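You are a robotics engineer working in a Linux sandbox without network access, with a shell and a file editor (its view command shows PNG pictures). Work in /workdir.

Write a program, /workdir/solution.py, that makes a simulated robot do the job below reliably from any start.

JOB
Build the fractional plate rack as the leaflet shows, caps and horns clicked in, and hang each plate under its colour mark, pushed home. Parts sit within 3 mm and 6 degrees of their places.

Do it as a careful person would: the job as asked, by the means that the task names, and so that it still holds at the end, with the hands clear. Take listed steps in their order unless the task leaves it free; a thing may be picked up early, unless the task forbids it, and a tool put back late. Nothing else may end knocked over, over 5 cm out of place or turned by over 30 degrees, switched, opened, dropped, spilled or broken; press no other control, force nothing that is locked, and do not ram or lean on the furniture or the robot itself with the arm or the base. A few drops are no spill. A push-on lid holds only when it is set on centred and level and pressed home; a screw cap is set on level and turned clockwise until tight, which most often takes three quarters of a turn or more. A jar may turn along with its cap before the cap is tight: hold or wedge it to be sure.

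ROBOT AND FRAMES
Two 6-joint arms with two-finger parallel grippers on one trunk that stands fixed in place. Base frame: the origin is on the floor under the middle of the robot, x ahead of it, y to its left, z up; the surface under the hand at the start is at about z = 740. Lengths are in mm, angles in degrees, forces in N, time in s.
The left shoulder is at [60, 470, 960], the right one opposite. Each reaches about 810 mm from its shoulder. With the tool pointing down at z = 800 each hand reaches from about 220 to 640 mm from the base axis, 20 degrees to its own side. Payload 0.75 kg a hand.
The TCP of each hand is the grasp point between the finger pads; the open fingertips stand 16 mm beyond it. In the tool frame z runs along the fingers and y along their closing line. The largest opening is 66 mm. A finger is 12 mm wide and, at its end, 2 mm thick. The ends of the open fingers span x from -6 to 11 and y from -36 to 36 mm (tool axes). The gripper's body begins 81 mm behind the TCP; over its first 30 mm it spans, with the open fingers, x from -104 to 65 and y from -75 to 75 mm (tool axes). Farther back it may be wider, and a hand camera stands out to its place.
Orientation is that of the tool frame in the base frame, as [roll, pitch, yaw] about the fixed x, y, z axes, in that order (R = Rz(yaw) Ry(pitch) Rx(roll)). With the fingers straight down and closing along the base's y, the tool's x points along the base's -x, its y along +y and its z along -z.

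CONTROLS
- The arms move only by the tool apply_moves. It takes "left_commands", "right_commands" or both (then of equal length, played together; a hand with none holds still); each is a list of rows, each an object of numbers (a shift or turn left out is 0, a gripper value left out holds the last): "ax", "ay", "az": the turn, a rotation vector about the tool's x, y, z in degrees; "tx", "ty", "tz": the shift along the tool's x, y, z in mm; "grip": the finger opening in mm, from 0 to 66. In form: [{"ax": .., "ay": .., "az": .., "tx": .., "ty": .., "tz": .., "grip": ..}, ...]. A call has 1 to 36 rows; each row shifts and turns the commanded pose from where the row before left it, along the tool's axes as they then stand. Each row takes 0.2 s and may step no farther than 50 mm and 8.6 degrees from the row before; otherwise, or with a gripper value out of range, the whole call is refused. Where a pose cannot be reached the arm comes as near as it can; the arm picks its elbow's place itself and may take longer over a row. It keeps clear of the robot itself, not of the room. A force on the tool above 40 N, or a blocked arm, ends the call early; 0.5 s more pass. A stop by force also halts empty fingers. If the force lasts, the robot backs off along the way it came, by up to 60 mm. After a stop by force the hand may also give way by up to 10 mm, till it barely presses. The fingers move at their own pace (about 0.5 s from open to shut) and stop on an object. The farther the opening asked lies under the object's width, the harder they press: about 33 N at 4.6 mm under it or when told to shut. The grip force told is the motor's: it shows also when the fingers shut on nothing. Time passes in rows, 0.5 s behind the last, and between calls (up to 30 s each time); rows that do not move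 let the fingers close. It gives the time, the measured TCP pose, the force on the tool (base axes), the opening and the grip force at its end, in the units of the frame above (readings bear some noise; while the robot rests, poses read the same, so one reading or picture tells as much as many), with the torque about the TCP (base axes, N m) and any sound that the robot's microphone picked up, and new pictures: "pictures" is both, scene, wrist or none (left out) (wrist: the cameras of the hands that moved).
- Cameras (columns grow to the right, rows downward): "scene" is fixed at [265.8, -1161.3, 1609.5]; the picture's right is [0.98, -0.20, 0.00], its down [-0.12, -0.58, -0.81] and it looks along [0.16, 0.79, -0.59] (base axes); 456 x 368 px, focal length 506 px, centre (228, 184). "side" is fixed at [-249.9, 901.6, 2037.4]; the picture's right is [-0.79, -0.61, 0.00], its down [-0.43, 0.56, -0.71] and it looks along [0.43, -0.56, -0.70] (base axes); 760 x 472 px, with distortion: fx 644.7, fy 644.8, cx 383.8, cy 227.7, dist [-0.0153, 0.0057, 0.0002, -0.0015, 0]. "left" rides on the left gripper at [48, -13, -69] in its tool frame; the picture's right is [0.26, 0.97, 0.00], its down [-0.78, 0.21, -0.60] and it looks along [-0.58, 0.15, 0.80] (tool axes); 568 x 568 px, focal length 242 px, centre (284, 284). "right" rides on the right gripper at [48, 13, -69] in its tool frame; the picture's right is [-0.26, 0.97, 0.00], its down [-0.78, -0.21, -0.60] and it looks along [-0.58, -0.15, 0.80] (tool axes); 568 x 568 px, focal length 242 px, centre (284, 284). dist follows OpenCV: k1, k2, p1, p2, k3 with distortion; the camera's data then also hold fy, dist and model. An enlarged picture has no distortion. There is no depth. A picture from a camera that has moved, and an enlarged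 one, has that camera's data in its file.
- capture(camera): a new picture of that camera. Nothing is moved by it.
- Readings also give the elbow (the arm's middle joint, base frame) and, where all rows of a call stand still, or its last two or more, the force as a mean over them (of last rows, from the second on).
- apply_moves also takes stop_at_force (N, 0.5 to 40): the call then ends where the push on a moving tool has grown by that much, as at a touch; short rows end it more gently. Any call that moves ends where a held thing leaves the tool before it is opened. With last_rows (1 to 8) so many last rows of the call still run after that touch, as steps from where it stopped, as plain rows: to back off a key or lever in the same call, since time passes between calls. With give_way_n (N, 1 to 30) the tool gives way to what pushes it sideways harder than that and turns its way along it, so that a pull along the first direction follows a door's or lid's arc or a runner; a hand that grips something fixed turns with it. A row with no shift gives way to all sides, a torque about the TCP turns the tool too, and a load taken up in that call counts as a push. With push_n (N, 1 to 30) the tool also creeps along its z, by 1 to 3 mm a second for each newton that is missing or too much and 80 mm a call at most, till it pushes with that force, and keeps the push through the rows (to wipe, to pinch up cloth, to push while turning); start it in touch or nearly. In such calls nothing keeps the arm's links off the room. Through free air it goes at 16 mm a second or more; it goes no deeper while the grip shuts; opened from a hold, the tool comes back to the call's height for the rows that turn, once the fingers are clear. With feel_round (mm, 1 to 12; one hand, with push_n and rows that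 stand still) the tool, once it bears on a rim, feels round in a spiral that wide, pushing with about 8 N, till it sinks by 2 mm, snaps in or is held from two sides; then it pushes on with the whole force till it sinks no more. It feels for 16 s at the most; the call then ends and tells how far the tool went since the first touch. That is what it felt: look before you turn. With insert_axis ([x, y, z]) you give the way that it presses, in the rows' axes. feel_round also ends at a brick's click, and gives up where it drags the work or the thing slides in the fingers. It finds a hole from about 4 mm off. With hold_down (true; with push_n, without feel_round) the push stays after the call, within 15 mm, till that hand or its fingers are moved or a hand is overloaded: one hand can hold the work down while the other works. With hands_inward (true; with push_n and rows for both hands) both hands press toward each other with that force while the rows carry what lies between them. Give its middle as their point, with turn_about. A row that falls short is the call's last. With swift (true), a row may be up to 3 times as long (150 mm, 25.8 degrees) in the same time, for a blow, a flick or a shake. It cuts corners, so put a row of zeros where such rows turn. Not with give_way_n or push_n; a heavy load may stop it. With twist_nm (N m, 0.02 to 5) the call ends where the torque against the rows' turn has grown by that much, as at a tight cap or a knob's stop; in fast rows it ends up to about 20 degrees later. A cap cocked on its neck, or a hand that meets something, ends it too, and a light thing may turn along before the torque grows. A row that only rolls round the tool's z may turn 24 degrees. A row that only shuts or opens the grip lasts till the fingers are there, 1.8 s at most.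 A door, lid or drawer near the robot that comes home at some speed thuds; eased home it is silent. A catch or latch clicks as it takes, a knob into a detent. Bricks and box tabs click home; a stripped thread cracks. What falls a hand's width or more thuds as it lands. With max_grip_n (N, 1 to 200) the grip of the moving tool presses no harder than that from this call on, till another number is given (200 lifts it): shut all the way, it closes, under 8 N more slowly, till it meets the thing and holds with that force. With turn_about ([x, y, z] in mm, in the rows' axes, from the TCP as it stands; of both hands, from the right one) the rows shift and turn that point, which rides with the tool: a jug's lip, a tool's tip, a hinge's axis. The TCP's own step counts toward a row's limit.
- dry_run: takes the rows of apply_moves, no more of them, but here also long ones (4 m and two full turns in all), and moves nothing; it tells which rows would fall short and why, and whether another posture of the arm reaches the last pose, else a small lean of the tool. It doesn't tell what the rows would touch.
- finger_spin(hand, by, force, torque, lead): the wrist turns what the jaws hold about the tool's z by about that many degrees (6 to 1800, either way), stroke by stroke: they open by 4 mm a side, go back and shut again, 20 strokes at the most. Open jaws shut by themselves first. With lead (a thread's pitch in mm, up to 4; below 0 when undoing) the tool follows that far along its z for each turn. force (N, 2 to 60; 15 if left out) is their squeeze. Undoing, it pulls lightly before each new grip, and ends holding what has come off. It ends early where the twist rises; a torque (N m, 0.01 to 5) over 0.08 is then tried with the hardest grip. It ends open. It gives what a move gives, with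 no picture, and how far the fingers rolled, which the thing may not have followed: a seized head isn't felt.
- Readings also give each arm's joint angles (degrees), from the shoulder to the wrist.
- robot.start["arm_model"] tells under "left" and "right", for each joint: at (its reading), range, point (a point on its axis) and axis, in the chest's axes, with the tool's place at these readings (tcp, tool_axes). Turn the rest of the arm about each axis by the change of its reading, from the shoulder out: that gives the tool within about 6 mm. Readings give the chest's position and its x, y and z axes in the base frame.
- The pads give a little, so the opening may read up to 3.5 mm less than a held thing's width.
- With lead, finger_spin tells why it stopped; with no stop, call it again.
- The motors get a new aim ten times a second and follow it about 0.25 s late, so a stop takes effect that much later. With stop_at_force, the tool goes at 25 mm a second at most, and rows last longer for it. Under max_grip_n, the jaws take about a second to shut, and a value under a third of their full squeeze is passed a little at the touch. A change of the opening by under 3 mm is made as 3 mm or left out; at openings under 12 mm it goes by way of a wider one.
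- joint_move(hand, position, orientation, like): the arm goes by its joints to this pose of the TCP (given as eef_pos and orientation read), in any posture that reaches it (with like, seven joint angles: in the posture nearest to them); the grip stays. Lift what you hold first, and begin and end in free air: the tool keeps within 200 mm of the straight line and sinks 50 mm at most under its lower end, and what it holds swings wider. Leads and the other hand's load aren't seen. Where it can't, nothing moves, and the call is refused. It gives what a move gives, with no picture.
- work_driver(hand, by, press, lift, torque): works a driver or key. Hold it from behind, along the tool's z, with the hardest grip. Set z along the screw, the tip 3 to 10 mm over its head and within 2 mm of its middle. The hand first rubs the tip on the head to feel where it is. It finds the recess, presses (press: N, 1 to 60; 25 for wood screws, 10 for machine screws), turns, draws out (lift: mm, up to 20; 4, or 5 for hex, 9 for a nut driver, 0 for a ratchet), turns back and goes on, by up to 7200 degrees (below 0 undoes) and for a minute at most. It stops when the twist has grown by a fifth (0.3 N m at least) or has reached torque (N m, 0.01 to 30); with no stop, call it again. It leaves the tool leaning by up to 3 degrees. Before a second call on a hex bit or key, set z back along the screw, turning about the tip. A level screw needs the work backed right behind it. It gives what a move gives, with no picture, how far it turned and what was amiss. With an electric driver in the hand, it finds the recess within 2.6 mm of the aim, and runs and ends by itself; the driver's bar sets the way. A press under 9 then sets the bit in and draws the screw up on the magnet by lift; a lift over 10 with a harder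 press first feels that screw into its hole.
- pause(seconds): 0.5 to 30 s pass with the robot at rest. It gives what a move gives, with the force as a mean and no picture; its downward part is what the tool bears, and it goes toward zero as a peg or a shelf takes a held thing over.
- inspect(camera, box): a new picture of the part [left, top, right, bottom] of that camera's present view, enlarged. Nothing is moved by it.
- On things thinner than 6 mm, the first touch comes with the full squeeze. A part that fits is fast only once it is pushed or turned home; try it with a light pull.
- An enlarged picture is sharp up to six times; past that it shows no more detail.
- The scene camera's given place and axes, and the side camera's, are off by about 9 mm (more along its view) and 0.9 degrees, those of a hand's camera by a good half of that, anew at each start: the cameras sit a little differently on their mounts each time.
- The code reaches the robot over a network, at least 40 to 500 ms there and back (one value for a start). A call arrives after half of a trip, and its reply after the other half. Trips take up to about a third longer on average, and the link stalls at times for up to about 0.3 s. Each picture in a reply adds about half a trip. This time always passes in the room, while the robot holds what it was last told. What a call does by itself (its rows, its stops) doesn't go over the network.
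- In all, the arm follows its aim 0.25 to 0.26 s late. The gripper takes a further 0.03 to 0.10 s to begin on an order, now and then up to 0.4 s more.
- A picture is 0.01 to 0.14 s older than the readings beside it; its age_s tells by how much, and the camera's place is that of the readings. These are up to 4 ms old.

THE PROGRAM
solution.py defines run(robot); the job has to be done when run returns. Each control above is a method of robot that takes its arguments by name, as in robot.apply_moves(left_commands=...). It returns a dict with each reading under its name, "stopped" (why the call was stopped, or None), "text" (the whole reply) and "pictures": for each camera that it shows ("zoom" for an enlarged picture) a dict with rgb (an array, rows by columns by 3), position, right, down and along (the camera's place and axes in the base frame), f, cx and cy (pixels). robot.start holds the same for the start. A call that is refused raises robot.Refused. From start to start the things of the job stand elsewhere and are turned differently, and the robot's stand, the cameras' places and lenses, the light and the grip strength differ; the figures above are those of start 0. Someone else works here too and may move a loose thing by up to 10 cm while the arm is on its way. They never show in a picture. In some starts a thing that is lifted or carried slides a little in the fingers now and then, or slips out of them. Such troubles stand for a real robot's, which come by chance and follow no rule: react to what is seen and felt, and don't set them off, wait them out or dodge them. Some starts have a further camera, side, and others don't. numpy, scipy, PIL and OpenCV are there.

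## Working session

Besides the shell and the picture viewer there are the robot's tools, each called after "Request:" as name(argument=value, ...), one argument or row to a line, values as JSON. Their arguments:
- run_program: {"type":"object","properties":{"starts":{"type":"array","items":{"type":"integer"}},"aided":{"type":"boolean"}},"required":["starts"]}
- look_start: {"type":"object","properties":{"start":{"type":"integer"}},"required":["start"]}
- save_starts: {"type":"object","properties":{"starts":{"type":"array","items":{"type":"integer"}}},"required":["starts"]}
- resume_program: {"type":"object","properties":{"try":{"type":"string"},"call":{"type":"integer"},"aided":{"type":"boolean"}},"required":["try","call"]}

Start 0 reads:
time_s: 0.0
left_eef_pos: [369.3, 194.9, 996.8]
left_orientation: [179.2, -0.9, 179.8]
left_wrist_force: [0.4, -0.5, 0.1]
left_torque: [-0.02, -0.02, 0.06]
left_grip_width: 66.0
left_grasp_force: 0.1
left_joint angles: [41.6, 12.2, 0.0, 86.3, 0.0, 82.8, 41.4]
left_elbow: [151.1, 389.1, 1241.1]
right_eef_pos: [323.8, -141.7, 990.0]
right_orientation: [-179.0, -0.7, -179.7]
right_wrist_force: [-0.5, -0.6, -0.5]
right_torque: [0.04, 0.01, 0.02]
right_grip_width: 66.0
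right_grasp_force: 0.0
right_joint angles: [51.3, 13.7, 0.0, 85.4, 0.0, 82.1, 50.9]
right_elbow: [140.7, -368.9, 1237.0]
chest position: [-0.1, -0.2, 960.0]
chest axes: [[1.0, 0.0, 0.0], [0.0, 1.0, 0.0], [0.0, 0.0, 1.0]]
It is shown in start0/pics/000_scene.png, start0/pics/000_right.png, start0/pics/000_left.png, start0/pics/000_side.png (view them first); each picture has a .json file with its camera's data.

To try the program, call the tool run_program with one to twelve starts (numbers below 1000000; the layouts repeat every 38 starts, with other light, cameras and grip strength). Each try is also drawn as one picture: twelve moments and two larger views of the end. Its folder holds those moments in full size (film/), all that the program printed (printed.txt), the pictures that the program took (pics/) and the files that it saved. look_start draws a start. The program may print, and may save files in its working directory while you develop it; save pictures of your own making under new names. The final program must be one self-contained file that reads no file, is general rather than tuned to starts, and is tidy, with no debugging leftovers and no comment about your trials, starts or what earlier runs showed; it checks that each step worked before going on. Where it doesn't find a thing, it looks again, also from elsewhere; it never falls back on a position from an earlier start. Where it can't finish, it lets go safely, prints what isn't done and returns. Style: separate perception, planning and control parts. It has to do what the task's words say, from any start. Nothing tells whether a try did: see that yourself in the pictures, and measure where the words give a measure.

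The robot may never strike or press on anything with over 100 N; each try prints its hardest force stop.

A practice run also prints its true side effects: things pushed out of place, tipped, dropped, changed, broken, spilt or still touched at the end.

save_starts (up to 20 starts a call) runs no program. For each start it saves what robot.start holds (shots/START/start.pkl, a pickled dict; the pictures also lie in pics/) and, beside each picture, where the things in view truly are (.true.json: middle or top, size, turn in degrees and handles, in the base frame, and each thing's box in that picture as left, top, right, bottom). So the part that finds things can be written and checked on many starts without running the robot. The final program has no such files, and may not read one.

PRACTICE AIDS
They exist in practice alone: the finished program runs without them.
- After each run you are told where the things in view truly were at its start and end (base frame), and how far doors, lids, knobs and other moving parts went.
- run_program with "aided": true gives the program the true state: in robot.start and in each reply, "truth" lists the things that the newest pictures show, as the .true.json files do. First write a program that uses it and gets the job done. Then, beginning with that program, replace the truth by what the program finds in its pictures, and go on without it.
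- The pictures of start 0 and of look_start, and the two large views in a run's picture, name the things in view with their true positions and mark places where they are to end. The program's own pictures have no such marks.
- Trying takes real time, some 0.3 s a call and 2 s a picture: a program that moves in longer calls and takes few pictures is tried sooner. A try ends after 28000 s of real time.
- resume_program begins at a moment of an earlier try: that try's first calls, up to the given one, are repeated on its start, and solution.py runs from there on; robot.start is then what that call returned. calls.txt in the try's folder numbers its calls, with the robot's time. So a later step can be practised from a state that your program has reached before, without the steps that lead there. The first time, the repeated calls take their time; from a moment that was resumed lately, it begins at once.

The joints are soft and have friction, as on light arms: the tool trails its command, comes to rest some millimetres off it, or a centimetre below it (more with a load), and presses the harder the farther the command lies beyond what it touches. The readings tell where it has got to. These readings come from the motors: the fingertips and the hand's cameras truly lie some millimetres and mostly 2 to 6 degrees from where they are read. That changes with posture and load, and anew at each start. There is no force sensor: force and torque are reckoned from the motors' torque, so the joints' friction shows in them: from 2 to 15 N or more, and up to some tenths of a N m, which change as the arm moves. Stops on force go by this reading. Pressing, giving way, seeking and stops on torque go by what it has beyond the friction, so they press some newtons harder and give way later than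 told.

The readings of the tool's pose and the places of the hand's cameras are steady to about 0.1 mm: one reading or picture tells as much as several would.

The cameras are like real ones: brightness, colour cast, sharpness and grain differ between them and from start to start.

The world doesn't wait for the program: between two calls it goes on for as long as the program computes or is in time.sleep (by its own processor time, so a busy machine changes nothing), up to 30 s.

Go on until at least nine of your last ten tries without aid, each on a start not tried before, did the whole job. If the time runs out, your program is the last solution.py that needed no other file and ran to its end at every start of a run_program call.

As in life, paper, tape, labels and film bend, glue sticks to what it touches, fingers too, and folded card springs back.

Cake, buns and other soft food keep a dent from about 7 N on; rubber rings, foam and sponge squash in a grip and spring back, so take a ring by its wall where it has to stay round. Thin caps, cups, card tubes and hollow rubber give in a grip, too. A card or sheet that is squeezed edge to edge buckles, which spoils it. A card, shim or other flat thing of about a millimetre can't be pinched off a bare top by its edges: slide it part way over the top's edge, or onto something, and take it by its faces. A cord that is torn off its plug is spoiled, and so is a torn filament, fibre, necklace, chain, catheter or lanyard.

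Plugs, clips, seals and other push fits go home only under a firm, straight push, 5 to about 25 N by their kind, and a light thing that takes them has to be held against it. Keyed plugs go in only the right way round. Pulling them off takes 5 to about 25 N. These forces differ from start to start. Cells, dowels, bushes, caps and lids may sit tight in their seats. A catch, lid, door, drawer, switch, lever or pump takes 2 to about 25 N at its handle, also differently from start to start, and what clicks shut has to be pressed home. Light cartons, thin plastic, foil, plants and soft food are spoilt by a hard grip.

```bash
cd /workdir; ls -laR . | head -50; cat start0/pics/*.json; nproc; free -g; python3 -c "import cv2, scipy, numpy; print(cv2.__version__, scipy.__version__, numpy.__version__)"; pip list 2>/dev/null
```

```text
.:
total 16
drwxr-xr-x  4 agent agent 4096 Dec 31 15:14 .
drwxr-xr-x 22 root  root  4096 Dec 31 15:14 ..
drwxr-xr-x  2 agent agent 4096 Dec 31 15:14 pics
drwxr-xr-x  3 agent agent 4096 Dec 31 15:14 start0

./pics:
total 8
drwxr-xr-x 2 agent agent 4096 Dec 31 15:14 .
drwxr-xr-x 4 agent agent 4096 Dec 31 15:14 ..

./start0:
total 12
drwxr-xr-x 3 agent agent 4096 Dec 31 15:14 .
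drwxr-xr-x 4 agent agent 4096 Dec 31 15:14 ..
drwxr-xr-x 2 agent agent 4096 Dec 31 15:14 pics

./start0/pics:
total 1680
drwxr-xr-x 2 agent agent   4096 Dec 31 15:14 .
drwxr-xr-x 3 agent agent   4096 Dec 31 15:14 ..
-rw-r--r-- 1 agent agent    195 Jan  1  1970 000_left.json
-rw-r--r-- 1 agent agent 476217 Jan  1  1970 000_left.png
-rw-r--r-- 1 agent agent    198 Jan  1  1970 000_right.json
-rw-r--r-- 1 agent agent 395025 Jan  1  1970 000_right.png
-rw-r--r-- 1 agent agent    197 Jan  1  1970 000_scene.json
-rw-r--r-- 1 agent agent 281792 Jan  1  1970 000_scene.png
-rw-r--r-- 1 agent agent    277 Jan  1  1970 000_side.json
-rw-r--r-- 1 agent agent 533904 Jan  1  1970 000_side.png
{"position": [323.2, 182.1, 1067.9], "right": [-0.2531, 0.9673, 0.0178], "down": [0.7852, 0.1946, 0.5878], "along": [0.565, 0.1627, -0.8088], "f": 242.0, "cx": 284.0, "cy": 284.0, "age_s": 0.046}{"position": [276.6, -128.5, 1058.7], "right": [0.2509, 0.9679, -0.0187], "down": [0.7835, -0.1917, 0.5911], "along": [0.5685, -0.163, -0.8063], "f": 242.0, "cx": 284.0, "cy": 284.0, "age_s": 0.054}{"position": [265.8, -1161.3, 1609.5], "right": [0.9806, -0.196, 0.0], "down": [-0.1154, -0.5775, -0.8082], "along": [0.1584, 0.7925, -0.5889], "f": 505.5, "cx": 228.0, "cy": 184.0, "age_s": 0.055}{"position": [-249.9, 901.6, 2037.4], "right": [-0.7911, -0.6117, 0.0], "down": [-0.4306, 0.5568, -0.7103], "along": [0.4345, -0.5619, -0.7039], "f": 644.7, "cx": 383.8, "cy": 227.7, "fy": 644.8, "dist": [-0.0153, 0.0057, 0.0002, -0.0015, 0], "model": "radial", "age_s": 0.073}2
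               total        used        free      shared  buff/cache   available
Mem:               3           0           3           0           0           3
Swap:              0           0           0
4.12.0 1.16.1 2.3.5
```

View /workdir/start0/pics/000_scene.png

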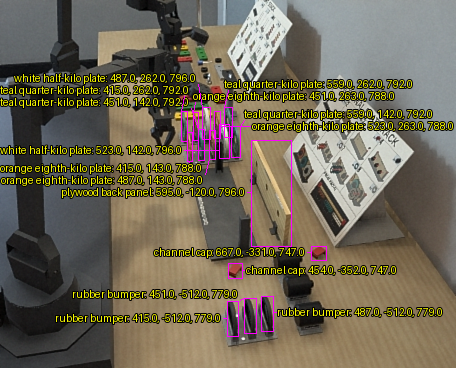

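View /workdir/start0/pics/000_side.png

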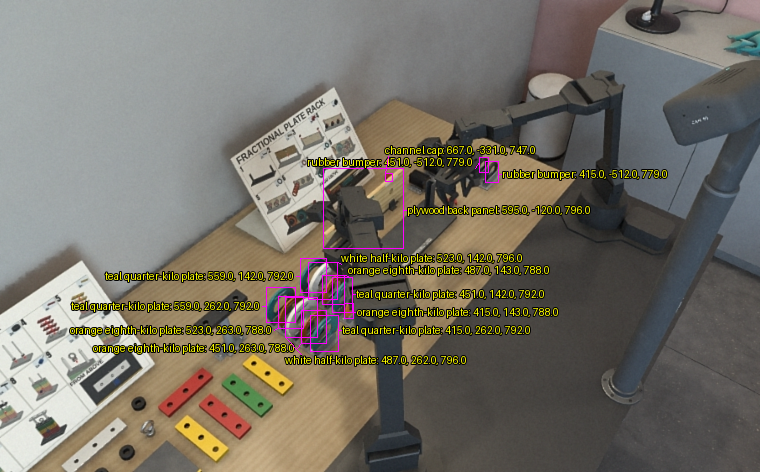

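View /workdir/start0/pics/000_left.png

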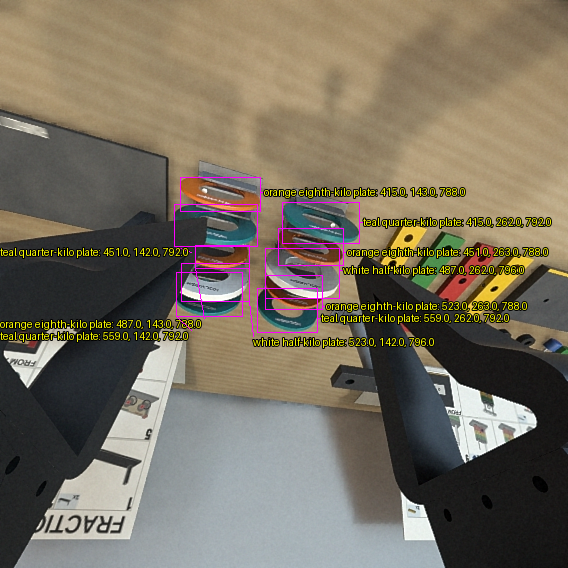

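View /workdir/start0/pics/000_right.png

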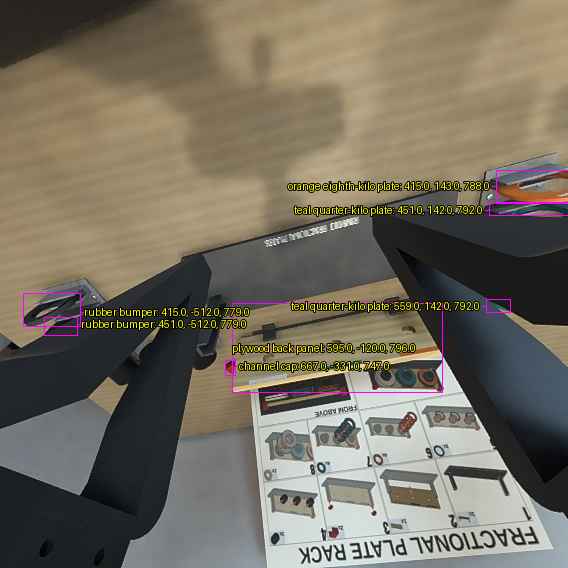

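Request:
save_starts(
  starts=[0,1,2,3,4,5,6,7,8,9,10,11,12,13,14,15,16,17,18,19],
)

```text
shots/0: start.pkl, pics/000_scene.true.json, pics/000_right.true.json, pics/000_left.true.json, pics/000_side.true.json
shots/1: start.pkl, pics/000_scene.true.json, pics/000_right.true.json, pics/000_left.true.json, pics/000_side.true.json
shots/2: start.pkl, pics/000_scene.true.json, pics/000_right.true.json, pics/000_left.true.json, pics/000_side.true.json
shots/3: start.pkl, pics/000_scene.true.json, pics/000_right.true.json, pics/000_left.true.json, pics/000_side.true.json
shots/4: start.pkl, pics/000_scene.true.json, pics/000_right.true.json, pics/000_left.true.json, pics/000_side.true.json
shots/5: start.pkl, pics/000_scene.true.json, pics/000_right.true.json, pics/000_left.true.json, pics/000_side.true.json
shots/6: start.pkl, pics/000_scene.true.json, pics/000_right.true.json, pics/000_left.true.json, pics/000_side.true.json
shots/7: start.pkl, pics/000_scene.true.json, pics/000_right.true.json, pics/000_left.true.json, pics/000_side.true.json
shots/8: start.pkl, pics/000_scene.true.json, pics/000_right.true.json, pics/000_left.true.json, pics/000_side.true.json
shots/9: start.pkl, pics/000_scene.true.json, pics/000_right.true.json, pics/000_left.true.json, pics/000_side.true.json
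shots/10: start.pkl, pics/000_scene.true.json, pics/000_right.true.json, pics/000_left.true.json, pics/000_side.true.json
shots/11: start.pkl, pics/000_scene.true.json, pics/000_right.true.json, pics/000_left.true.json, pics/000_side.true.json
shots/12: start.pkl, pics/000_scene.true.json, pics/000_right.true.json, pics/000_left.true.json, pics/000_side.true.json
shots/13: start.pkl, pics/000_scene.true.json, pics/000_right.true.json, pics/000_left.true.json, pics/000_side.true.json
shots/14: start.pkl, pics/000_scene.true.json, pics/000_right.true.json, pics/000_left.true.json, pics/000_side.true.json
shots/15: start.pkl, pics/000_scene.true.json, pics/000_right.true.json, pics/000_left.true.json, pics/000_side.true.json
shots/16: start.pkl, pics/000_scene.true.json, pics/000_right.true.json, pics/000_left.true.json, pics/000_side.true.json
shots/17: start.pkl, pics/000_scene.true.json, pics/000_right.true.json, pics/000_left.true.json, pics/000_side.true.json
shots/18: start.pkl, pics/000_scene.true.json, pics/000_right.true.json, pics/000_left.true.json, pics/000_side.true.json
shots/19: start.pkl, pics/000_scene.true.json, pics/000_right.true.json, pics/000_left.true.json, pics/000_side.true.json
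```

Request:
look_start(
  start=1,
)

```text
time_s: 0.0
left_eef_pos: [329.4, 710.5, 986.5]
left_orientation: [-179.0, -1.2, -179.8]
left_wrist_force: [-0.1, -1.0, -0.8]
left_torque: [0.0, 0.02, -0.01]
left_grip_width: 65.9
left_grasp_force: 0.1
left_joint angles: [-41.7, 3.0, 0.0, 100.6, -0.1, 78.0, -41.5]
left_elbow: [115.8, 520.1, 1256.9]
right_eef_pos: [318.8, -152.3, 1059.9]
right_orientation: [-179.0, -0.7, -179.8]
right_wrist_force: [0.5, 0.0, 0.3]
right_torque: [-0.02, -0.04, -0.01]
right_grip_width: 65.9
right_grasp_force: 0.0
right_joint angles: [50.8, 10.7, 0.0, 76.2, 0.0, 94.3, 50.6]
right_elbow: [132.1, -380.9, 1244.0]
chest position: [-0.1, -0.1, 960.0]
chest axes: [[1.0, 0.0004, 0.0], [-0.0004, 1.0, 0.0], [0.0, 0.0, 1.0]]
pictures: runs/002_start1/pics/000_scene.png, runs/002_start1/pics/000_right.png, runs/002_start1/pics/000_left.png, runs/002_start1/pics/000_side.png
```

```bash
cd /workdir; cat shots/0/pics/000_scene.true.json; echo; cat shots/0/pics/000_right.true.json | head -c 3000; echo; python3 -c "
import pickle
d=pickle.load(open('shots/0/start.pkl','rb'))
for k,v in d.items():
    if k=='pictures':
        for c,p in v.items(): print(c,{kk:(vv if kk!='rgb' else vv.shape) for kk,vv in p.items()})
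    else: print(k,repr(v))
"
```

```text
{"time_s": 0.0, "things": [{"name": "plywood back panel", "centre": [595.0, -120.0, 796.0], "size": [340.0, 100.0, 12.0], "yaw": -90.0, "tilt": 90, "foot_top_z": [746.0, 846.0], "box": [251, 140, 291, 246]}, {"name": "rubber bumper", "centre": [415.0, -512.0, 779.0], "size": [70.0, 70.0, 8.0], "yaw": -90.0, "tilt": 90, "foot_top_z": [742.0, 816.0], "box": [227, 301, 238, 336]}, {"name": "orange eighth-kilo plate", "centre": [415.0, 143.0, 788.0], "size": [88.0, 88.0, 4.0], "yaw": -90.0, "tilt": 90, "foot_top_z": [742.0, 834.0], "box": [187, 132, 192, 161]}, {"name": "orange eighth-kilo plate", "centre": [487.0, 143.0, 788.0], "size": [88.0, 88.0, 4.0], "yaw": -90.0, "tilt": 90, "foot_top_z": [742.0, 834.0], "box": [209, 130, 215, 159]}, {"name": "orange eighth-kilo plate", "centre": [451.0, 263.0, 788.0], "size": [88.0, 88.0, 4.0], "yaw": -90.0, "tilt": 90, "foot_top_z": [742.0, 834.0], "box": [193, 112, 198, 140]}, {"name": "orange eighth-kilo plate", "centre": [523.0, 263.0, 788.0], "size": [88.0, 88.0, 4.0], "yaw": -90.0, "tilt": 90, "foot_top_z": [742.0, 834.0], "box": [214, 111, 220, 138]}, {"name": "rubber bumper", "centre": [451.0, -512.0, 779.0], "size": [70.0, 70.0, 8.0], "yaw": -90.0, "tilt": 90, "foot_top_z": [742.0, 816.0], "box": [244, 298, 256, 333]}, {"name": "teal quarter-kilo plate", "centre": [451.0, 142.0, 792.0], "size": [96.0, 96.0, 6.0], "yaw": -90.0, "tilt": 90, "foot_top_z": [741.0, 843.0], "box": [198, 129, 204, 160]}, {"name": "teal quarter-kilo plate", "centre": [559.0, 142.0, 792.0], "size": [96.0, 96.0, 6.0], "yaw": -90.0, "tilt": 90, "foot_top_z": [741.0, 843.0], "box": [231, 126, 240, 157]}, {"name": "teal quarter-kilo plate", "centre": [415.0, 262.0, 792.0], "size": [96.0, 96.0, 6.0], "yaw": -90.0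, "tilt": 90, "foot_top_z": [741.0, 843.0], "box": [181, 111, 187, 141]}, {"name": "teal quarter-kilo plate", "centre": [559.0, 262.0, 792.0], "size": [96.0, 96.0, 6.0], "yaw": -90.0, "tilt": 90, "foot_top_z": [741.0, 843.0], "box": [224, 107, 232, 137]}, {"name": "rubber bumper", "centre": [487.0, -512.0, 779.0], "size": [70.0, 70.0, 8.0], "yaw": -90.0, "tilt": 90, "foot_top_z": [742.0, 816.0], "box": [261, 296, 273, 331]}, {"name": "white half-kilo plate", "centre": [523.0, 142.0, 796.0], "size": [104.0, 104.0, 10.0], "yaw": -90.0, "tilt": 90, "foot_top_z": [741.0, 851.0], "box": [219, 124, 229, 158]}, {"name": "white half-kilo plate", "centre": [487.0, 262.0, 796.0], "size": [104.0, 104.0, 10.0], "yaw": -90.0, "tilt": 90, "foot_top_z": [741.0, 851.0], "box": [202, 107, 210, 139]}, {"name": "channel cap", "centre": [454.0, -352.0, 747.0], "size": [21.0, 30.0, 15.0], "yaw": -42.0, "tilt": 0, "foot_top_z": [740.0, 755.0], "box": [228, 263, 242, 278]}, {"name": "channel cap", "centre": [667.0, -331.0, 747.0], "size": [21.0, 30.0, 15.0], "yaw": -62.0, "tilt": 0, "foot_top_z": [740.0, 755.0], "box": [311, 246, 326, 260]}]}
{"time_s": 0.0, "things": [{"name": "plywood back panel", "centre": [595.0, -120.0, 796.0], "size": [340.0, 100.0, 12.0], "yaw": -90.0, "tilt": 90, "foot_top_z": [746.0, 846.0], "box": [232, 303, 442, 392]}, {"name": "rubber bumper", "centre": [415.0, -512.0, 779.0], "size": [70.0, 70.0, 8.0], "yaw": -90.0, "tilt": 90, "foot_top_z": [742.0, 816.0], "box": [23, 293, 80, 326]}, {"name": "orange eighth-kilo plate", "centre": [415.0, 143.0, 788.0], "size": [88.0, 88.0, 4.0], "yaw": -90.0, "tilt": 90, "foot_top_z": [742.0, 834.0], "box": [496, 170, 568, 203]}, {"name": "orange eighth-kilo plate", "centre": [487.0, 143.0, 788.0], "size": [88.0, 88.0, 4.0], "yaw":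 -90.0, "tilt": 90, "foot_top_z": [742.0, 834.0]}, {"name": "orange eighth-kilo plate", "centre": [451.0, 263.0, 788.0], "size": [88.0, 88.0, 4.0], "yaw": -90.0, "tilt": 90, "foot_top_z": [742.0, 834.0]}, {"name": "orange eighth-kilo plate", "centre": [523.0, 263.0, 788.0], "size": [88.0, 88.0, 4.0], "yaw": -90.0, "tilt": 90, "foot_top_z": [742.0, 834.0]}, {"name": "rubber bumper", "centre": [451.0, -512.0, 779.0], "size": [70.0, 70.0, 8.0], "yaw": -90.0, "tilt": 90, "foot_top_z": [742.0, 816.0], "box": [44, 317, 77, 335]}, {"name": "teal quarter-kilo plate", "centre": [451.0, 142.0, 792.0], "size": [96.0, 96.0, 6.0], "yaw": -90.0, "tilt": 90, "foot_top_z": [741.0, 843.0], "box": [489, 202, 568, 215]}, {"name": "teal quarter-kilo plate", "centre": [559.0, 142.0, 792.0], "size": [96.0, 96.0, 6.0], "yaw": -90.0, "tilt": 90, "foot_top_z": [741.0, 843.0], "box": [486, 299, 510, 312]}, {"name": "teal quarter-kilo plate", "centre": [415.0, 262.0, 792.0], "size": [96.0, 96.0, 6.0], "yaw": -90.0, "tilt": 90, "foot_top_z": [741.0, 843.0]}, {"name": "teal quarter-kilo plate", "centre": [559.0, 262.0, 792.0], "size": [96.0, 96.0, 6.0], "yaw": -90.0, "tilt": 90, "foot_top_z": [741.0, 843.0]}, {"name": "rubber bumper", "centre": [487.0, -512.0, 779.0], "size": [70.0, 70.0, 8.0], "yaw": -90.0, "tilt": 90, "foot_top_z": [742.0, 816.0]}, {"name": "white half-kilo plate", "centre": [523.0, 142.0, 796.0], "size": [104.0, 104.0, 10.0], "yaw": -90.0, "tilt": 90, "foot_top_z": [741.0, 851.0]}, {"name": "white half-kilo plate", "centre": [487.0, 262.0, 796.0], "size": [104.0, 104.0, 10.0], "yaw": -90.0, "tilt": 90, "foot_top_z": [741.0, 851.0]}, {"name": "channel cap", "centre": [454.0, -352.0, 747.0], "size": [21.0, 30.0, 15.0], "yaw": -42.0, "tilt": 0, "foot_top_z": [740.0, 755.0]}, {"name":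 "channel cap", "centre": [667.0, -331.0, 747.0], "size": [21.0, 30.0, 15.0], "yaw": -62.0, "tilt": 0, "foot_top_z": [740.0, 755.0], "box": [225, 360, 235, 375]}]}
stopped None
text 'time_s: 0.0\nleft_eef_pos: [369.3, 194.9, 996.8]\nleft_orientation: [179.2, -0.9, 179.8]\nleft_wrist_force: [0.4, -0.5, 0.1]\nleft_torque: [-0.02, -0.02, 0.06]\nleft_grip_width: 66.0\nleft_grasp_force: 0.1\nleft_joint angles: [41.6, 12.2, 0.0, 86.3, 0.0, 82.8, 41.4]\nleft_elbow: [151.1, 389.1, 1241.1]\nright_eef_pos: [323.8, -141.7, 990.0]\nright_orientation: [-179.0, -0.7, -179.7]\nright_wrist_force: [-0.5, -0.6, -0.5]\nright_torque: [0.04, 0.01, 0.02]\nright_grip_width: 66.0\nright_grasp_force: 0.0\nright_joint angles: [51.3, 13.7, 0.0, 85.4, 0.0, 82.1, 50.9]\nright_elbow: [140.7, -368.9, 1237.0]\nchest position: [-0.1, -0.2, 960.0]\nchest axes: [[1.0, 0.0, 0.0], [0.0, 1.0, 0.0], [0.0, 0.0, 1.0]]'
time_s 0.0
left_eef_pos [369.3, 194.9, 996.8]
left_orientation [179.2, -0.9, 179.8]
left_wrist_force [0.4, -0.5, 0.1]
left_torque [-0.02, -0.02, 0.06]
left_grip_width 66.0
left_grasp_force 0.1
left_joint angles [41.6, 12.2, 0.0, 86.3, 0.0, 82.8, 41.4]
left_elbow [151.1, 389.1, 1241.1]
right_eef_pos [323.8, -141.7, 990.0]
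right_orientation [-179.0, -0.7, -179.7]
right_wrist_force [-0.5, -0.6, -0.5]
right_torque [0.04, 0.01, 0.02]
right_grip_width 66.0
right_grasp_force 0.0
right_joint angles [51.3, 13.7, 0.0, 85.4, 0.0, 82.1, 50.9]
right_elbow [140.7, -368.9, 1237.0]
chest position [-0.1, -0.2, 960.0]
chest axes [[1.0, 0.0, 0.0], [0.0, 1.0, 0.0], [0.0, 0.0, 1.0]]
scene {'position': array([  265.8, -1161.3,  1609.5]), 'right': array([ 0.9806, -0.196 ,  0.    ]), 'down': array([-0.1154, -0.5775, -0.8082]), 'along': array([ 0.1584,  0.7925, -0.5889]), 'f': 505.5, 'cx': 228.0, 'cy': 184.0, 'age_s': 0.055, 'rgb': (368, 456, 3)}
right {'position': array([ 276.6, -128.5, 1058.7]), 'right': array([ 0.2509,  0.9679, -0.0187]), 'down': array([ 0.7835, -0.1917,  0.5911]), 'along': array([ 0.5685, -0.163 , -0.8063]), 'f': 242.0, 'cx': 284.0, 'cy': 284.0, 'age_s': 0.054, 'rgb': (568, 568, 3)}
left {'position': array([ 323.2,  182.1, 1067.9]), 'right': array([-0.2531,  0.9673,  0.0178]), 'down': array([0.7852, 0.1946, 0.5878]), 'along': array([ 0.565 ,  0.1627, -0.8088]), 'f': 242.0, 'cx': 284.0, 'cy': 284.0, 'age_s': 0.046, 'rgb': (568, 568, 3)}
side {'position': array([-249.9,  901.6, 2037.4]), 'right': array([-0.7911, -0.6117,  0.    ]), 'down': array([-0.4306,  0.5568, -0.7103]), 'along': array([ 0.4345, -0.5619, -0.7039]), 'f': 644.7, 'cx': 383.8, 'cy': 227.7, 'fy': 644.8, 'dist': array([-0.0153,  0.0057,  0.0002, -0.0015,  0.    ]), 'model': 'radial', 'age_s': 0.073, 'rgb': (472, 760, 3)}
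arm_model {'left': {'at': [41.62, 12.18, 0.0, 86.26, 0.03, 82.82, 41.41], 'range': [[-175.0, 175.0], [-104.0, 70.0], [0.0, 0.0], [2.0, 178.0], [-175.0, 175.0], [-105.0, 126.0], [-175.0, 175.0]], 'point': [[60.0, 470.0, -48.1], [60.0, 470.0, 0.0], [60.0, 470.0, 0.0], [150.8, 389.3, 280.7], [298.7, 257.9, 251.4], [372.7, 192.2, 236.7], [370.9, 193.7, 132.0]], 'axis': [[0.0, 0.0, -1.0], [0.6642, 0.7476, 0.0], [0.0, 0.0, 0.0], [0.6642, 0.7476, 0.0], [-0.7395, 0.657, 0.1466], [0.6641, 0.7476, -0.0006], [0.0167, -0.0141, 0.9998]], 'slides': [False, False, False, False, False, False, False], 'tcp': [369.4, 195.0, 37.0], 'tool_axes': [[-0.9999, 0.0027, 0.0159], [0.003, 0.9999, 0.014], [-0.0159, 0.0141, -0.9998]]}, 'right': {'at': [51.25, 13.73, 0.0, 85.4, -0.03, 82.09, 50.93], 'range': [[-175.0, 175.0], [-104.0, 70.0], [0.0, 0.0], [2.0, 178.0], [-175.0, 175.0], [-105.0, 126.0], [-175.0, 175.0]], 'point': [[60.0, -470.0, -48.0], [60.0, -470.0, 0.0], [60.0, -470.0, 0.0], [140.8, -369.4, 277.3], [264.4, -215.3, 245.5], [326.2, -138.3, 229.7], [324.8, -140.1, 125.0]], 'axis': [[0.0, 0.0, 1.0], [-0.7799, 0.6259, 0.0], [0.0, 0.0, 0.0], [-0.7799, 0.6259, 0.0], [0.618, 0.77, -0.1587], [-0.78, 0.6258, -0.0006], [-0.0129, -0.017, -0.9998]], 'slides': [False, False, False, False, False, False, False], 'tcp': [323.7, -141.7, 30.0], 'tool_axes': [[-0.9999, -0.0048, 0.0122], [-0.005, 0.9998, -0.0169], [-0.0121, -0.017, -0.9998]]}}
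```

View /workdir/runs/002_start1/pics/000_side.png

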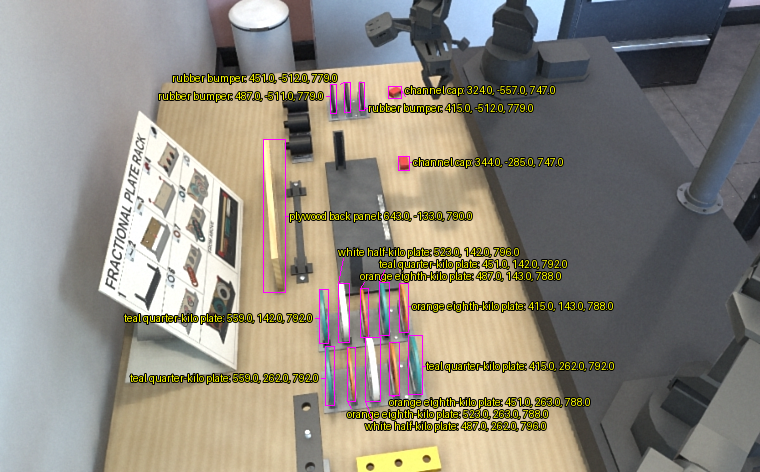

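Request:
save_starts(
  starts=[20,21,22,23,24,25,26,27,28,29,30,31,32,33,34,35,36,37,38,39],
)

```text
shots/20: start.pkl, pics/000_scene.true.json, pics/000_right.true.json, pics/000_left.true.json, pics/000_side.true.json
shots/21: start.pkl, pics/000_scene.true.json, pics/000_right.true.json, pics/000_left.true.json, pics/000_side.true.json
shots/22: start.pkl, pics/000_scene.true.json, pics/000_right.true.json, pics/000_left.true.json, pics/000_side.true.json
shots/23: start.pkl, pics/000_scene.true.json, pics/000_right.true.json, pics/000_left.true.json, pics/000_side.true.json
shots/24: start.pkl, pics/000_scene.true.json, pics/000_right.true.json, pics/000_left.true.json, pics/000_side.true.json
shots/25: start.pkl, pics/000_scene.true.json, pics/000_right.true.json, pics/000_left.true.json, pics/000_side.true.json
shots/26: start.pkl, pics/000_scene.true.json, pics/000_right.true.json, pics/000_left.true.json, pics/000_side.true.json
shots/27: start.pkl, pics/000_scene.true.json, pics/000_right.true.json, pics/000_left.true.json, pics/000_side.true.json
shots/28: start.pkl, pics/000_scene.true.json, pics/000_right.true.json, pics/000_left.true.json, pics/000_side.true.json
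shots/29: start.pkl, pics/000_scene.true.json, pics/000_right.true.json, pics/000_left.true.json, pics/000_side.true.json
shots/30: start.pkl, pics/000_scene.true.json, pics/000_right.true.json, pics/000_left.true.json, pics/000_side.true.json
shots/31: start.pkl, pics/000_scene.true.json, pics/000_right.true.json, pics/000_left.true.json, pics/000_side.true.json
shots/32: start.pkl, pics/000_scene.true.json, pics/000_right.true.json, pics/000_left.true.json, pics/000_side.true.json
shots/33: start.pkl, pics/000_scene.true.json, pics/000_right.true.json, pics/000_left.true.json, pics/000_side.true.json
shots/34: start.pkl, pics/000_scene.true.json, pics/000_right.true.json, pics/000_left.true.json, pics/000_side.true.json
shots/35: start.pkl, pics/000_scene.true.json, pics/000_right.true.json, pics/000_left.true.json, pics/000_side.true.json
shots/36: start.pkl, pics/000_scene.true.json, pics/000_right.true.json, pics/000_left.true.json, pics/000_side.true.json
shots/37: start.pkl, pics/000_scene.true.json, pics/000_right.true.json, pics/000_left.true.json, pics/000_side.true.json
shots/38: start.pkl, pics/000_scene.true.json, pics/000_right.true.json, pics/000_left.true.json, pics/000_side.true.json
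shots/39: start.pkl, pics/000_scene.true.json, pics/000_right.true.json, pics/000_left.true.json, pics/000_side.true.json
```

```bash
cd /workdir; cat > /tmp/lay.py <<'E'
import json,glob,pickle,os
for s in range(40):
    if not os.path.exists(f'shots/{s}'): continue
    th={}
    for f in glob.glob(f'shots/{s}/pics/*.true.json'):
        for t in json.load(open(f))['things']:
            th[(t['name'],tuple(t['centre']))]=t
    d=pickle.load(open(f'shots/{s}/start.pkl','rb'))
    print('==',s,list(d['pictures'].keys()),d['left_eef_pos'],d['right_eef_pos'], d['chest position'])
    names=sorted(set(k[0] for k in th))
    for n in names:
        print('   ',n,[(tuple(int(x) for x in t['centre']),int(t.get('yaw',0)),t.get('tilt')) for k,t in sorted(th.items()) if k[0]==n])
E
python3 /tmp/lay.py | head -150
```

```text
== 0 ['scene', 'right', 'left', 'side'] [369.3, 194.9, 996.8] [323.8, -141.7, 990.0] [-0.1, -0.2, 960.0]
    channel cap [((454, -352, 747), -42, 0), ((667, -331, 747), -62, 0)]
    orange eighth-kilo plate [((415, 143, 788), -90, 90), ((451, 263, 788), -90, 90), ((487, 143, 788), -90, 90), ((523, 263, 788), -90, 90)]
    plywood back panel [((595, -120, 796), -90, 90)]
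    rubber bumper [((415, -512, 779), -90, 90), ((451, -512, 779), -90, 90), ((487, -512, 779), -90, 90)]
    teal quarter-kilo plate [((415, 262, 792), -90, 90), ((451, 142, 792), -90, 90), ((559, 142, 792), -90, 90), ((559, 262, 792), -90, 90)]
    white half-kilo plate [((487, 262, 796), -90, 90), ((523, 142, 796), -90, 90)]
== 1 ['scene', 'right', 'left', 'side'] [329.4, 710.5, 986.5] [318.8, -152.3, 1059.9] [-0.1, -0.1, 960.0]
    channel cap [((324, -557, 747), 123, 0), ((344, -285, 747), -2, 0)]
    orange eighth-kilo plate [((415, 143, 788), -90, 90), ((451, 263, 788), -90, 90), ((487, 143, 788), -90, 90), ((523, 263, 788), -90, 90)]
    plywood back panel [((643, -133, 790), -88, 90)]
    rubber bumper [((415, -512, 779), -90, 90), ((451, -512, 779), -90, 90), ((487, -511, 779), -90, 90)]
    teal quarter-kilo plate [((415, 262, 792), -90, 90), ((451, 142, 792), -90, 90), ((559, 142, 792), -90, 90), ((559, 262, 792), -90, 90)]
    white half-kilo plate [((487, 262, 796), -90, 90), ((523, 142, 796), -90, 90)]
== 2 ['scene', 'right', 'left', 'side'] [453.7, 359.8, 1042.6] [336.8, -104.8, 986.6] [0.0, 0.1, 960.1]
    channel cap [((327, -202, 747), 48, 0), ((484, -283, 747), 16, 0)]
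    orange eighth-kilo plate [((415, 243, 788), -90, 90), ((451, 363, 788), -90, 90), ((487, 243, 788), -90, 90), ((523, 363, 788), -90, 90)]
    plywood back panel [((595, -20, 796), -90, 90)]
    rubber bumper [((415, -412, 779), -90, 90), ((451, -412, 779), -90, 90), ((487, -411, 779), -90, 90)]
    teal quarter-kilo plate [((415, 362, 792), -90, 90), ((451, 242, 792), -90, 90), ((559, 242, 792), -90, 90), ((559, 362, 792), -90, 90)]
    white half-kilo plate [((487, 362, 796), -90, 90), ((523, 242, 796), -90, 90)]
== 3 ['scene', 'right', 'left', 'side'] [364.4, 204.2, 1046.4] [342.3, -81.0, 1025.2] [-0.1, -0.0, 960.0]
    channel cap [((244, -345, 747), -81, 0), ((353, -195, 747), -163, 0)]
    orange eighth-kilo plate [((415, 193, 788), -90, 90), ((451, 313, 788), -90, 90), ((487, 193, 788), -90, 90), ((523, 313, 788), -90, 90)]
    plywood back panel [((595, -70, 796), -90, 90)]
    rubber bumper [((415, -462, 779), -90, 90), ((451, -462, 779), -90, 90), ((487, -462, 779), -90, 90)]
    teal quarter-kilo plate [((415, 312, 792), -90, 90), ((451, 192, 792), -90, 90), ((559, 192, 792), -90, 90), ((559, 312, 792), -90, 90)]
    white half-kilo plate [((487, 312, 796), -90, 90), ((523, 192, 796), -90, 90)]
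== 4 ['scene', 'right', 'left', 'side'] [377.9, 177.3, 978.1] [368.4, -196.6, 1007.4] [-0.1, -0.0, 960.1]
    channel cap [((399, -387, 747), -137, 0), ((644, -446, 747), -161, 0)]
    orange eighth-kilo plate [((415, 143, 788), -90, 90), ((451, 263, 788), -90, 90), ((487, 143, 788), -90, 90), ((523, 263, 788), -90, 90)]
    plywood back panel [((669, -83, 763), -87, 20)]
    rubber bumper [((415, -512, 779), -90, 90), ((451, -512, 779), -90, 90), ((487, -512, 779), -90, 90)]
    teal quarter-kilo plate [((415, 262, 792), -90, 90), ((451, 142, 792), -90, 90), ((559, 142, 792), -90, 90), ((559, 262, 792), -90, 90)]
    white half-kilo plate [((487, 262, 796), -90, 90), ((523, 142, 796), -90, 90)]
== 5 ['scene', 'right', 'left', 'side'] [364.5, 204.4, 1019.1] [337.9, -100.8, 1021.4] [0.1, 0.1, 960.1]
    channel cap [((246, -277, 747), -172, 0), ((502, -493, 747), 50, 0)]
    orange eighth-kilo plate [((415, 243, 788), -90, 90), ((451, 363, 788), -90, 90), ((487, 243, 788), -90, 90), ((523, 363, 788), -90, 90)]
    plywood back panel [((595, -20, 796), -90, 90)]
    rubber bumper [((415, -412, 779), -90, 90), ((451, -412, 779), -90, 90), ((487, -412, 779), -90, 90)]
    teal quarter-kilo plate [((415, 362, 792), -90, 90), ((451, 242, 792), -90, 90), ((559, 242, 792), -90, 90), ((559, 362, 792), -90, 90)]
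    white half-kilo plate [((487, 362, 796), -90, 90), ((523, 242, 796), -90, 90)]
== 6 ['scene', 'right', 'left', 'side'] [279.3, 757.1, 968.2] [279.6, -72.7, 1071.8] [-0.0, 0.1, 959.9]
    channel cap [((535, -505, 747), 17, 0), ((686, -204, 747), -134, 0)]
    orange eighth-kilo plate [((415, 243, 788), -90, 90), ((451, 363, 788), -90, 90), ((487, 243, 788), -90, 90), ((523, 363, 788), -90, 90)]
    plywood back panel [((595, -20, 796), -90, 90)]
    rubber bumper [((415, -412, 779), -90, 90), ((451, -412, 779), -90, 90), ((487, -412, 779), -90, 90)]
    teal quarter-kilo plate [((415, 362, 792), -90, 90), ((451, 242, 792), -90, 90), ((559, 242, 792), -90, 90), ((559, 362, 792), -90, 90)]
    white half-kilo plate [((487, 362, 796), -90, 90), ((523, 242, 796), -90, 90)]
== 7 ['scene', 'right', 'left', 'side'] [365.3, 203.2, 1009.9] [342.8, -77.4, 980.3] [-0.1, -0.0, 960.0]
    channel cap [((307, -9, 747), 97, 0), ((371, -237, 747), 86, 0)]
    orange eighth-kilo plate [((415, 243, 788), -90, 90), ((451, 363, 788), -90, 90), ((487, 243, 788), -90, 90), ((523, 363, 788), -90, 90)]
    plywood back panel [((595, -20, 796), -90, 90)]
    rubber bumper [((415, -412, 779), -90, 90), ((451, -412, 779), -90, 90), ((487, -411, 779), -90, 90)]
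    teal quarter-kilo plate [((415, 362, 792), -90, 90), ((451, 242, 792), -90, 90), ((559, 242, 792), -90, 90), ((559, 362, 792), -90, 90)]
    white half-kilo plate [((487, 362, 796), -90, 90), ((523, 242, 796), -90, 90)]
== 8 ['scene', 'right', 'left', 'side'] [357.5, 216.4, 1052.7] [346.8, -58.9, 979.3] [0.1, -0.1, 960.1]
    channel cap [((224, -320, 747), -142, 0), ((695, -432, 747), -135, 0)]
    orange eighth-kilo plate [((415, 243, 788), -90, 90), ((451, 363, 788), -90, 90), ((487, 243, 788), -90, 90), ((523, 363, 788), -90, 90)]
    plywood back panel [((595, -20, 796), -90, 90)]
    rubber bumper [((415, -412, 779), -90, 90), ((451, -412, 779), -90, 90), ((487, -411, 779), -90, 90)]
    teal quarter-kilo plate [((415, 362, 792), -90, 90), ((451, 242, 792), -90, 90), ((559, 242, 792), -90, 90), ((559, 362, 792), -90, 90)]
    white half-kilo plate [((487, 362, 796), -90, 90), ((523, 242, 796), -90, 90)]
== 9 ['scene', 'right', 'left', 'side'] [331.7, 123.3, 989.7] [326.9, -133.0, 1017.4] [-0.1, 0.0, 960.1]
    channel cap [((365, -600, 747), -35, 0), ((385, -383, 747), 179, 0)]
    orange eighth-kilo plate [((415, 143, 788), -90, 90), ((451, 263, 788), -90, 90), ((487, 143, 788), -90, 90), ((523, 263, 788), -90, 90)]
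    plywood back panel [((641, -118, 790), -87, 90)]
    rubber bumper [((415, -512, 779), -90, 90), ((451, -512, 779), -90, 90), ((487, -512, 779), -90, 90)]
    teal quarter-kilo plate [((415, 262, 792), -90, 90), ((451, 142, 792), -90, 90), ((559, 142, 792), -90, 90), ((559, 262, 792), -90, 90)]
    white half-kilo plate [((487, 262, 796), -90, 90), ((523, 142, 796), -90, 90)]
== 10 ['scene', 'right', 'left', 'side'] [442.9, 348.2, 1001.9] [378.8, -638.8, 942.6] [0.1, 0.2, 960.1]
    channel cap [((325, -221, 747), 142, 0), ((429, -254, 747), -170, 0)]
    orange eighth-kilo plate [((415, 293, 788), -90, 90), ((451, 413, 788), -90, 90), ((487, 293, 788), -90, 90), ((523, 413, 788), -90, 90)]
    plywood back panel [((595, 30, 796), -90, 90)]
    rubber bumper [((415, -362, 779), -90, 90), ((451, -362, 779), -90, 90), ((487, -361, 779), -90, 90)]
    teal quarter-kilo plate [((415, 412, 792), -90, 90), ((451, 292, 792), -90, 90), ((559, 292, 792), -90, 90), ((559, 412, 792), -90, 90)]
    white half-kilo plate [((487, 412, 796), -90, 90), ((523, 292, 796), -90, 90)]
== 11 ['scene', 'right', 'left', 'side'] [406.3, 286.4, 1036.2] [285.0, -39.4, 1062.9] [-0.0, -0.0, 960.0]
    channel cap [((281, -261, 747), -1, 0), ((476, -273, 747), -176, 0)]
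    orange eighth-kilo plate [((415, 243, 788), -90, 90), ((451, 363, 788), -90, 90), ((487, 243, 788), -90, 90), ((523, 363, 788), -90, 90)]
    plywood back panel [((595, -20, 796), -90, 90)]
    rubber bumper [((415, -412, 779), -90, 90), ((451, -412, 779), -90, 90), ((487, -412, 779), -90, 90)]
    teal quarter-kilo plate [((415, 362, 792), -90, 90), ((451, 242, 792), -90, 90), ((559, 242, 792), -90, 90), ((559, 362, 792), -90, 90)]
    white half-kilo plate [((487, 362, 796), -90, 90), ((523, 242, 796), -90, 90)]
== 12 ['scene', 'right', 'left', 'side'] [403.9, 223.5, 1018.0] [277.5, -80.1, 1082.2] [0.1, 0.0, 960.1]
    channel cap [((323, 15, 747), -110, 0), ((494, -514, 747), -14, 0)]
    orange eighth-kilo plate [((415, 243, 788), -90, 90), ((451, 363, 788), -90, 90), ((487, 243, 788), -90, 90), ((523, 363, 788), -90, 90)]
    plywood back panel [((595, -20, 796), -90, 90)]
    rubber bumper [((415, -412, 779), -90, 90), ((451, -412, 779), -90, 90), ((487, -412, 779), -90, 90)]
    teal quarter-kilo plate [((415, 362, 792), -90, 90), ((451, 242, 792), -90, 90), ((559, 242, 792), -90, 90), ((559, 362, 792), -90, 90)]
    white half-kilo plate [((487, 362, 796), -90, 90), ((523, 242, 796), -90, 90)]
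== 13 ['scene', 'right', 'left', 'side'] [314.0, 163.9, 1082.2] [275.0, -88.6, 1062.8] [0.0, 0.1, 960.0]
    channel cap [((209, -268, 747), -152, 0), ((351, -435, 747), -146, 0)]
    orange eighth-kilo plate [((415, 243, 788), -90, 90), ((451, 363, 788), -90, 90), ((487, 243, 788), -90, 90), ((523, 363, 788), -90, 90)]
    plywood back panel [((595, -20, 796), -90, 90)]
    rubber bumper [((415, -412, 779), -90, 90), ((451, -412, 779), -90, 90), ((487, -412, 779), -90, 90)]
    teal quarter-kilo plate [((415, 362, 792), -90, 90), ((451, 242, 792), -90, 90), ((559, 242, 792), -90, 90), ((559, 362, 792), -90, 90)]
    white half-kilo plate [((487, 362, 796), -90, 90), ((523, 242, 796), -90, 90)]
== 14 ['scene', 'right', 'left', 'side'] [365.8, 258.3, 1059.7] [348.9, -39.0, 952.6] [-0.1, -0.0, 959.9]
    channel cap [((656, -176, 747), 11, 0), ((706, -386, 747), 134, 0)]
    orange eighth-kilo plate [((415, 293, 788), -90, 90), ((451, 413, 788), -90, 90), ((487, 293, 788), -90, 90), ((523, 413, 788), -90, 90)]
    plywood back panel [((595, 30, 796), -90, 90)]
    rubber bumper [((415, -362, 779), -90, 90), ((451, -362, 779), -90, 90), ((487, -362, 779), -90, 90)]
    teal quarter-kilo plate [((415, 412, 792), -90, 90), ((451, 292, 792), -90, 90), ((559, 292, 792), -90, 90), ((559, 412, 792), -90, 90)]
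    white half-kilo plate [((487, 412, 796), -90, 90), ((523, 292, 796), -90, 90)]
== 15 ['scene', 'right', 'left', 'side'] [279.9, 757.1, 998.4] [282.1, -59.7, 1075.7] [-0.0, 0.2, 960.1]
    channel cap [((330, -234, 747), 3, 0), ((715, -273, 747), -156, 0)]
    orange eighth-kilo plate [((415, 243, 788), -90, 90), ((451, 363, 788), -90, 90), ((487, 243, 788), -90, 90), ((523, 363, 788), -90, 90)]
    plywood back panel [((595, -20, 796), -90, 90)]
    rubber bumper [((415, -412, 779), -90, 90), ((451, -412, 779), -90, 90), ((487, -412, 779), -90, 90)]
    teal quarter-kilo plate [((415, 362, 792), -90, 90), ((451, 242, 792), -90, 90), ((559, 242, 792), -90, 90), ((559, 362, 792), -90, 90)]
    white half-kilo plate [((487, 362, 796), -90, 90), ((523, 242, 796), -90, 90)]
== 16 ['scene', 'right', 'left', 'side'] [276.1, 87.6, 1072.5] [328.9, -127.1, 994.6] [0.1, 0.0, 959.9]
    channel cap [((352, 1, 747), 97, 0), ((661, -231, 747), -79, 0)]
    orange eighth-kilo plate [((415, 143, 788), -90, 90), ((451, 263, 788), -90, 90), ((487, 143, 788), -90, 90), ((523, 263, 788), -90, 90)]
    plywood back panel [((595, -120, 796), -90, 90)]
    rubber bumper [((415, -512, 779), -90, 90), ((451, -512, 779), -90, 90), ((487, -512, 779), -90, 90)]
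    teal quarter-kilo plate [((415, 262, 792), -90, 90), ((451, 142, 792), -90, 90), ((559, 142, 792), -90, 90), ((559, 262, 792), -90, 90)]
    white half-kilo plate [((487, 262, 796), -90, 90), ((523, 142, 796), -90, 90)]
== 17 ['scene', 'right', 'left', 'side'] [356.7, 217.7, 1030.2] [339.1, -94.7, 1017.3] [0.1, -0.1, 960.1]
    channel cap [((359, -221, 747), 71, 0), ((365, -63, 747), -34, 0)]
    orange eighth-kilo plate [((415, 243, 788), -90, 90), ((451, 363, 788), -90, 90), ((487, 243, 788), -90, 90), ((523, 363, 788), -90, 90)]
    plywood back panel [((595, -20, 796), -90, 90)]
    rubber bumper [((415, -412, 779), -90, 90), ((451, -412, 779), -90, 90), ((487, -412, 779), -90, 90)]
    teal quarter-kilo plate [((415, 362, 792), -90, 90), ((451, 242, 792), -90, 90), ((559, 242, 792), -90, 90), ((559, 362, 792), -90, 90)]
    white half-kilo plate [((487, 362, 796), -90, 90), ((523, 242, 796), -90, 90)]
== 18 ['scene', 'right', 'left', 'side'] [360.5, 212.2, 1014.7] [278.0, -79.7, 1050.5] [-0.1, 0.0, 959.9]
    channel cap [((358, -179, 747), -101, 0), ((707, -369, 747), 127, 0)]
    orange eighth-kilo plate [((415, 243, 788), -90, 90), ((451, 363, 788), -90, 90), ((487, 243, 788), -90, 90), ((523, 363, 788), -90, 90)]
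    plywood back panel [((561, -24, 790), -87, 90)]
    rubber bumper [((415, -412, 779), -90, 90), ((451, -412, 779), -90, 90), ((487, -412, 779), -90, 90)]
    teal quarter-kilo plate [((415, 362, 792), -90, 90), ((451, 242, 792), -90, 90), ((559, 242, 792), -90, 90), ((559, 362, 792), -90, 90)]
    white half-kilo plate [((487, 362, 796), -90, 90), ((523, 242, 796), -90, 90)]
== 19 ['scene', 'right', 'left', 'side'] [403.8, 247.2, 1012.4] [323.9, -141.4, 1050.7] [0.0, -0.2, 959.9]
    channel cap [((355, -175, 747), 55, 0), ((665, -349, 747), 54, 0)]
    orange eighth-kilo plate [((415, 193, 788), -90, 90), ((451, 313, 788), -90, 90), ((487, 193, 788), -90, 90), ((523, 313, 788), -90, 90)]
    plywood back panel [((595, -70, 796), -90, 90)]
    rubber bumper [((415, -462, 779), -90, 90), ((451, -462, 779), -90, 90), ((487, -462, 779), -90, 90)]
    teal quarter-kilo plate [((415, 312, 792), -90, 90), ((451, 192, 792), -90, 90), ((559, 192, 792), -90, 90), ((559, 312, 792), -90, 90)]
    white half-kilo plate [((487, 312, 796), -90, 90), ((523, 192, 796), -90, 90)]
== 20 ['scene', 'right', 'left', 'side'] [305.9, 736.5, 1028.3] [341.7, -86.0, 1020.3] [-0.1, -0.2, 960.0]
    channel cap [((335, 2, 747), -151, 0), ((525, -596, 747), -107, 0)]
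    orange eighth-kilo plate [((415, 193, 788), -90, 90), ((451, 313, 788), -90, 90), ((487, 193, 788), -90, 90), ((523, 313, 788), -90, 90)]
    plywood back panel [((595, -70, 796), -90, 90)]
    rubber bumper [((415, -462, 779), -90, 90), ((451, -462, 779), -90, 90), ((487, -462, 779), -90, 90)]
    teal quarter-kilo plate [((415, 312, 792), -90, 90), ((451, 192, 792), -90, 90), ((559, 192, 792), -90, 90), ((559, 312, 792), -90, 90)]
    white half-kilo plate [((487, 312, 796), -90, 90), ((523, 192, 796), -90, 90)]
== 21 ['scene', 'right', 'left', 'side'] [367.8, 198.8, 1036.9] [280.0, -69.6, 1068.6] [-0.1, -0.0, 959.7]
    channel cap [((215, -203, 747), 158, 0), ((282, -213, 747), 94, 0)]
    orange eighth-kilo plate [((415, 243, 788), -90, 90), ((451, 363, 788), -90, 90), ((487, 243, 788), -90, 90), ((523, 363, 788), -90, 90)]Traceback (most recent call last):
  File "/tmp/lay.py", line 9, in <module>
    print('==',s,list(d['pictures'].keys()),d['left_eef_pos'],d['right_eef_pos'], d['chest position'])
    ~~~~~^^^^^^^^^^^^^^^^^^^^^^^^^^^^^^^^^^^^^^^^^^^^^^^^^^^^^^^^^^^^^^^^^^^^^^^^^^^^^^^^^^^^^^^^^^^^^
BrokenPipeError: [Errno 32] Broken pipe
```

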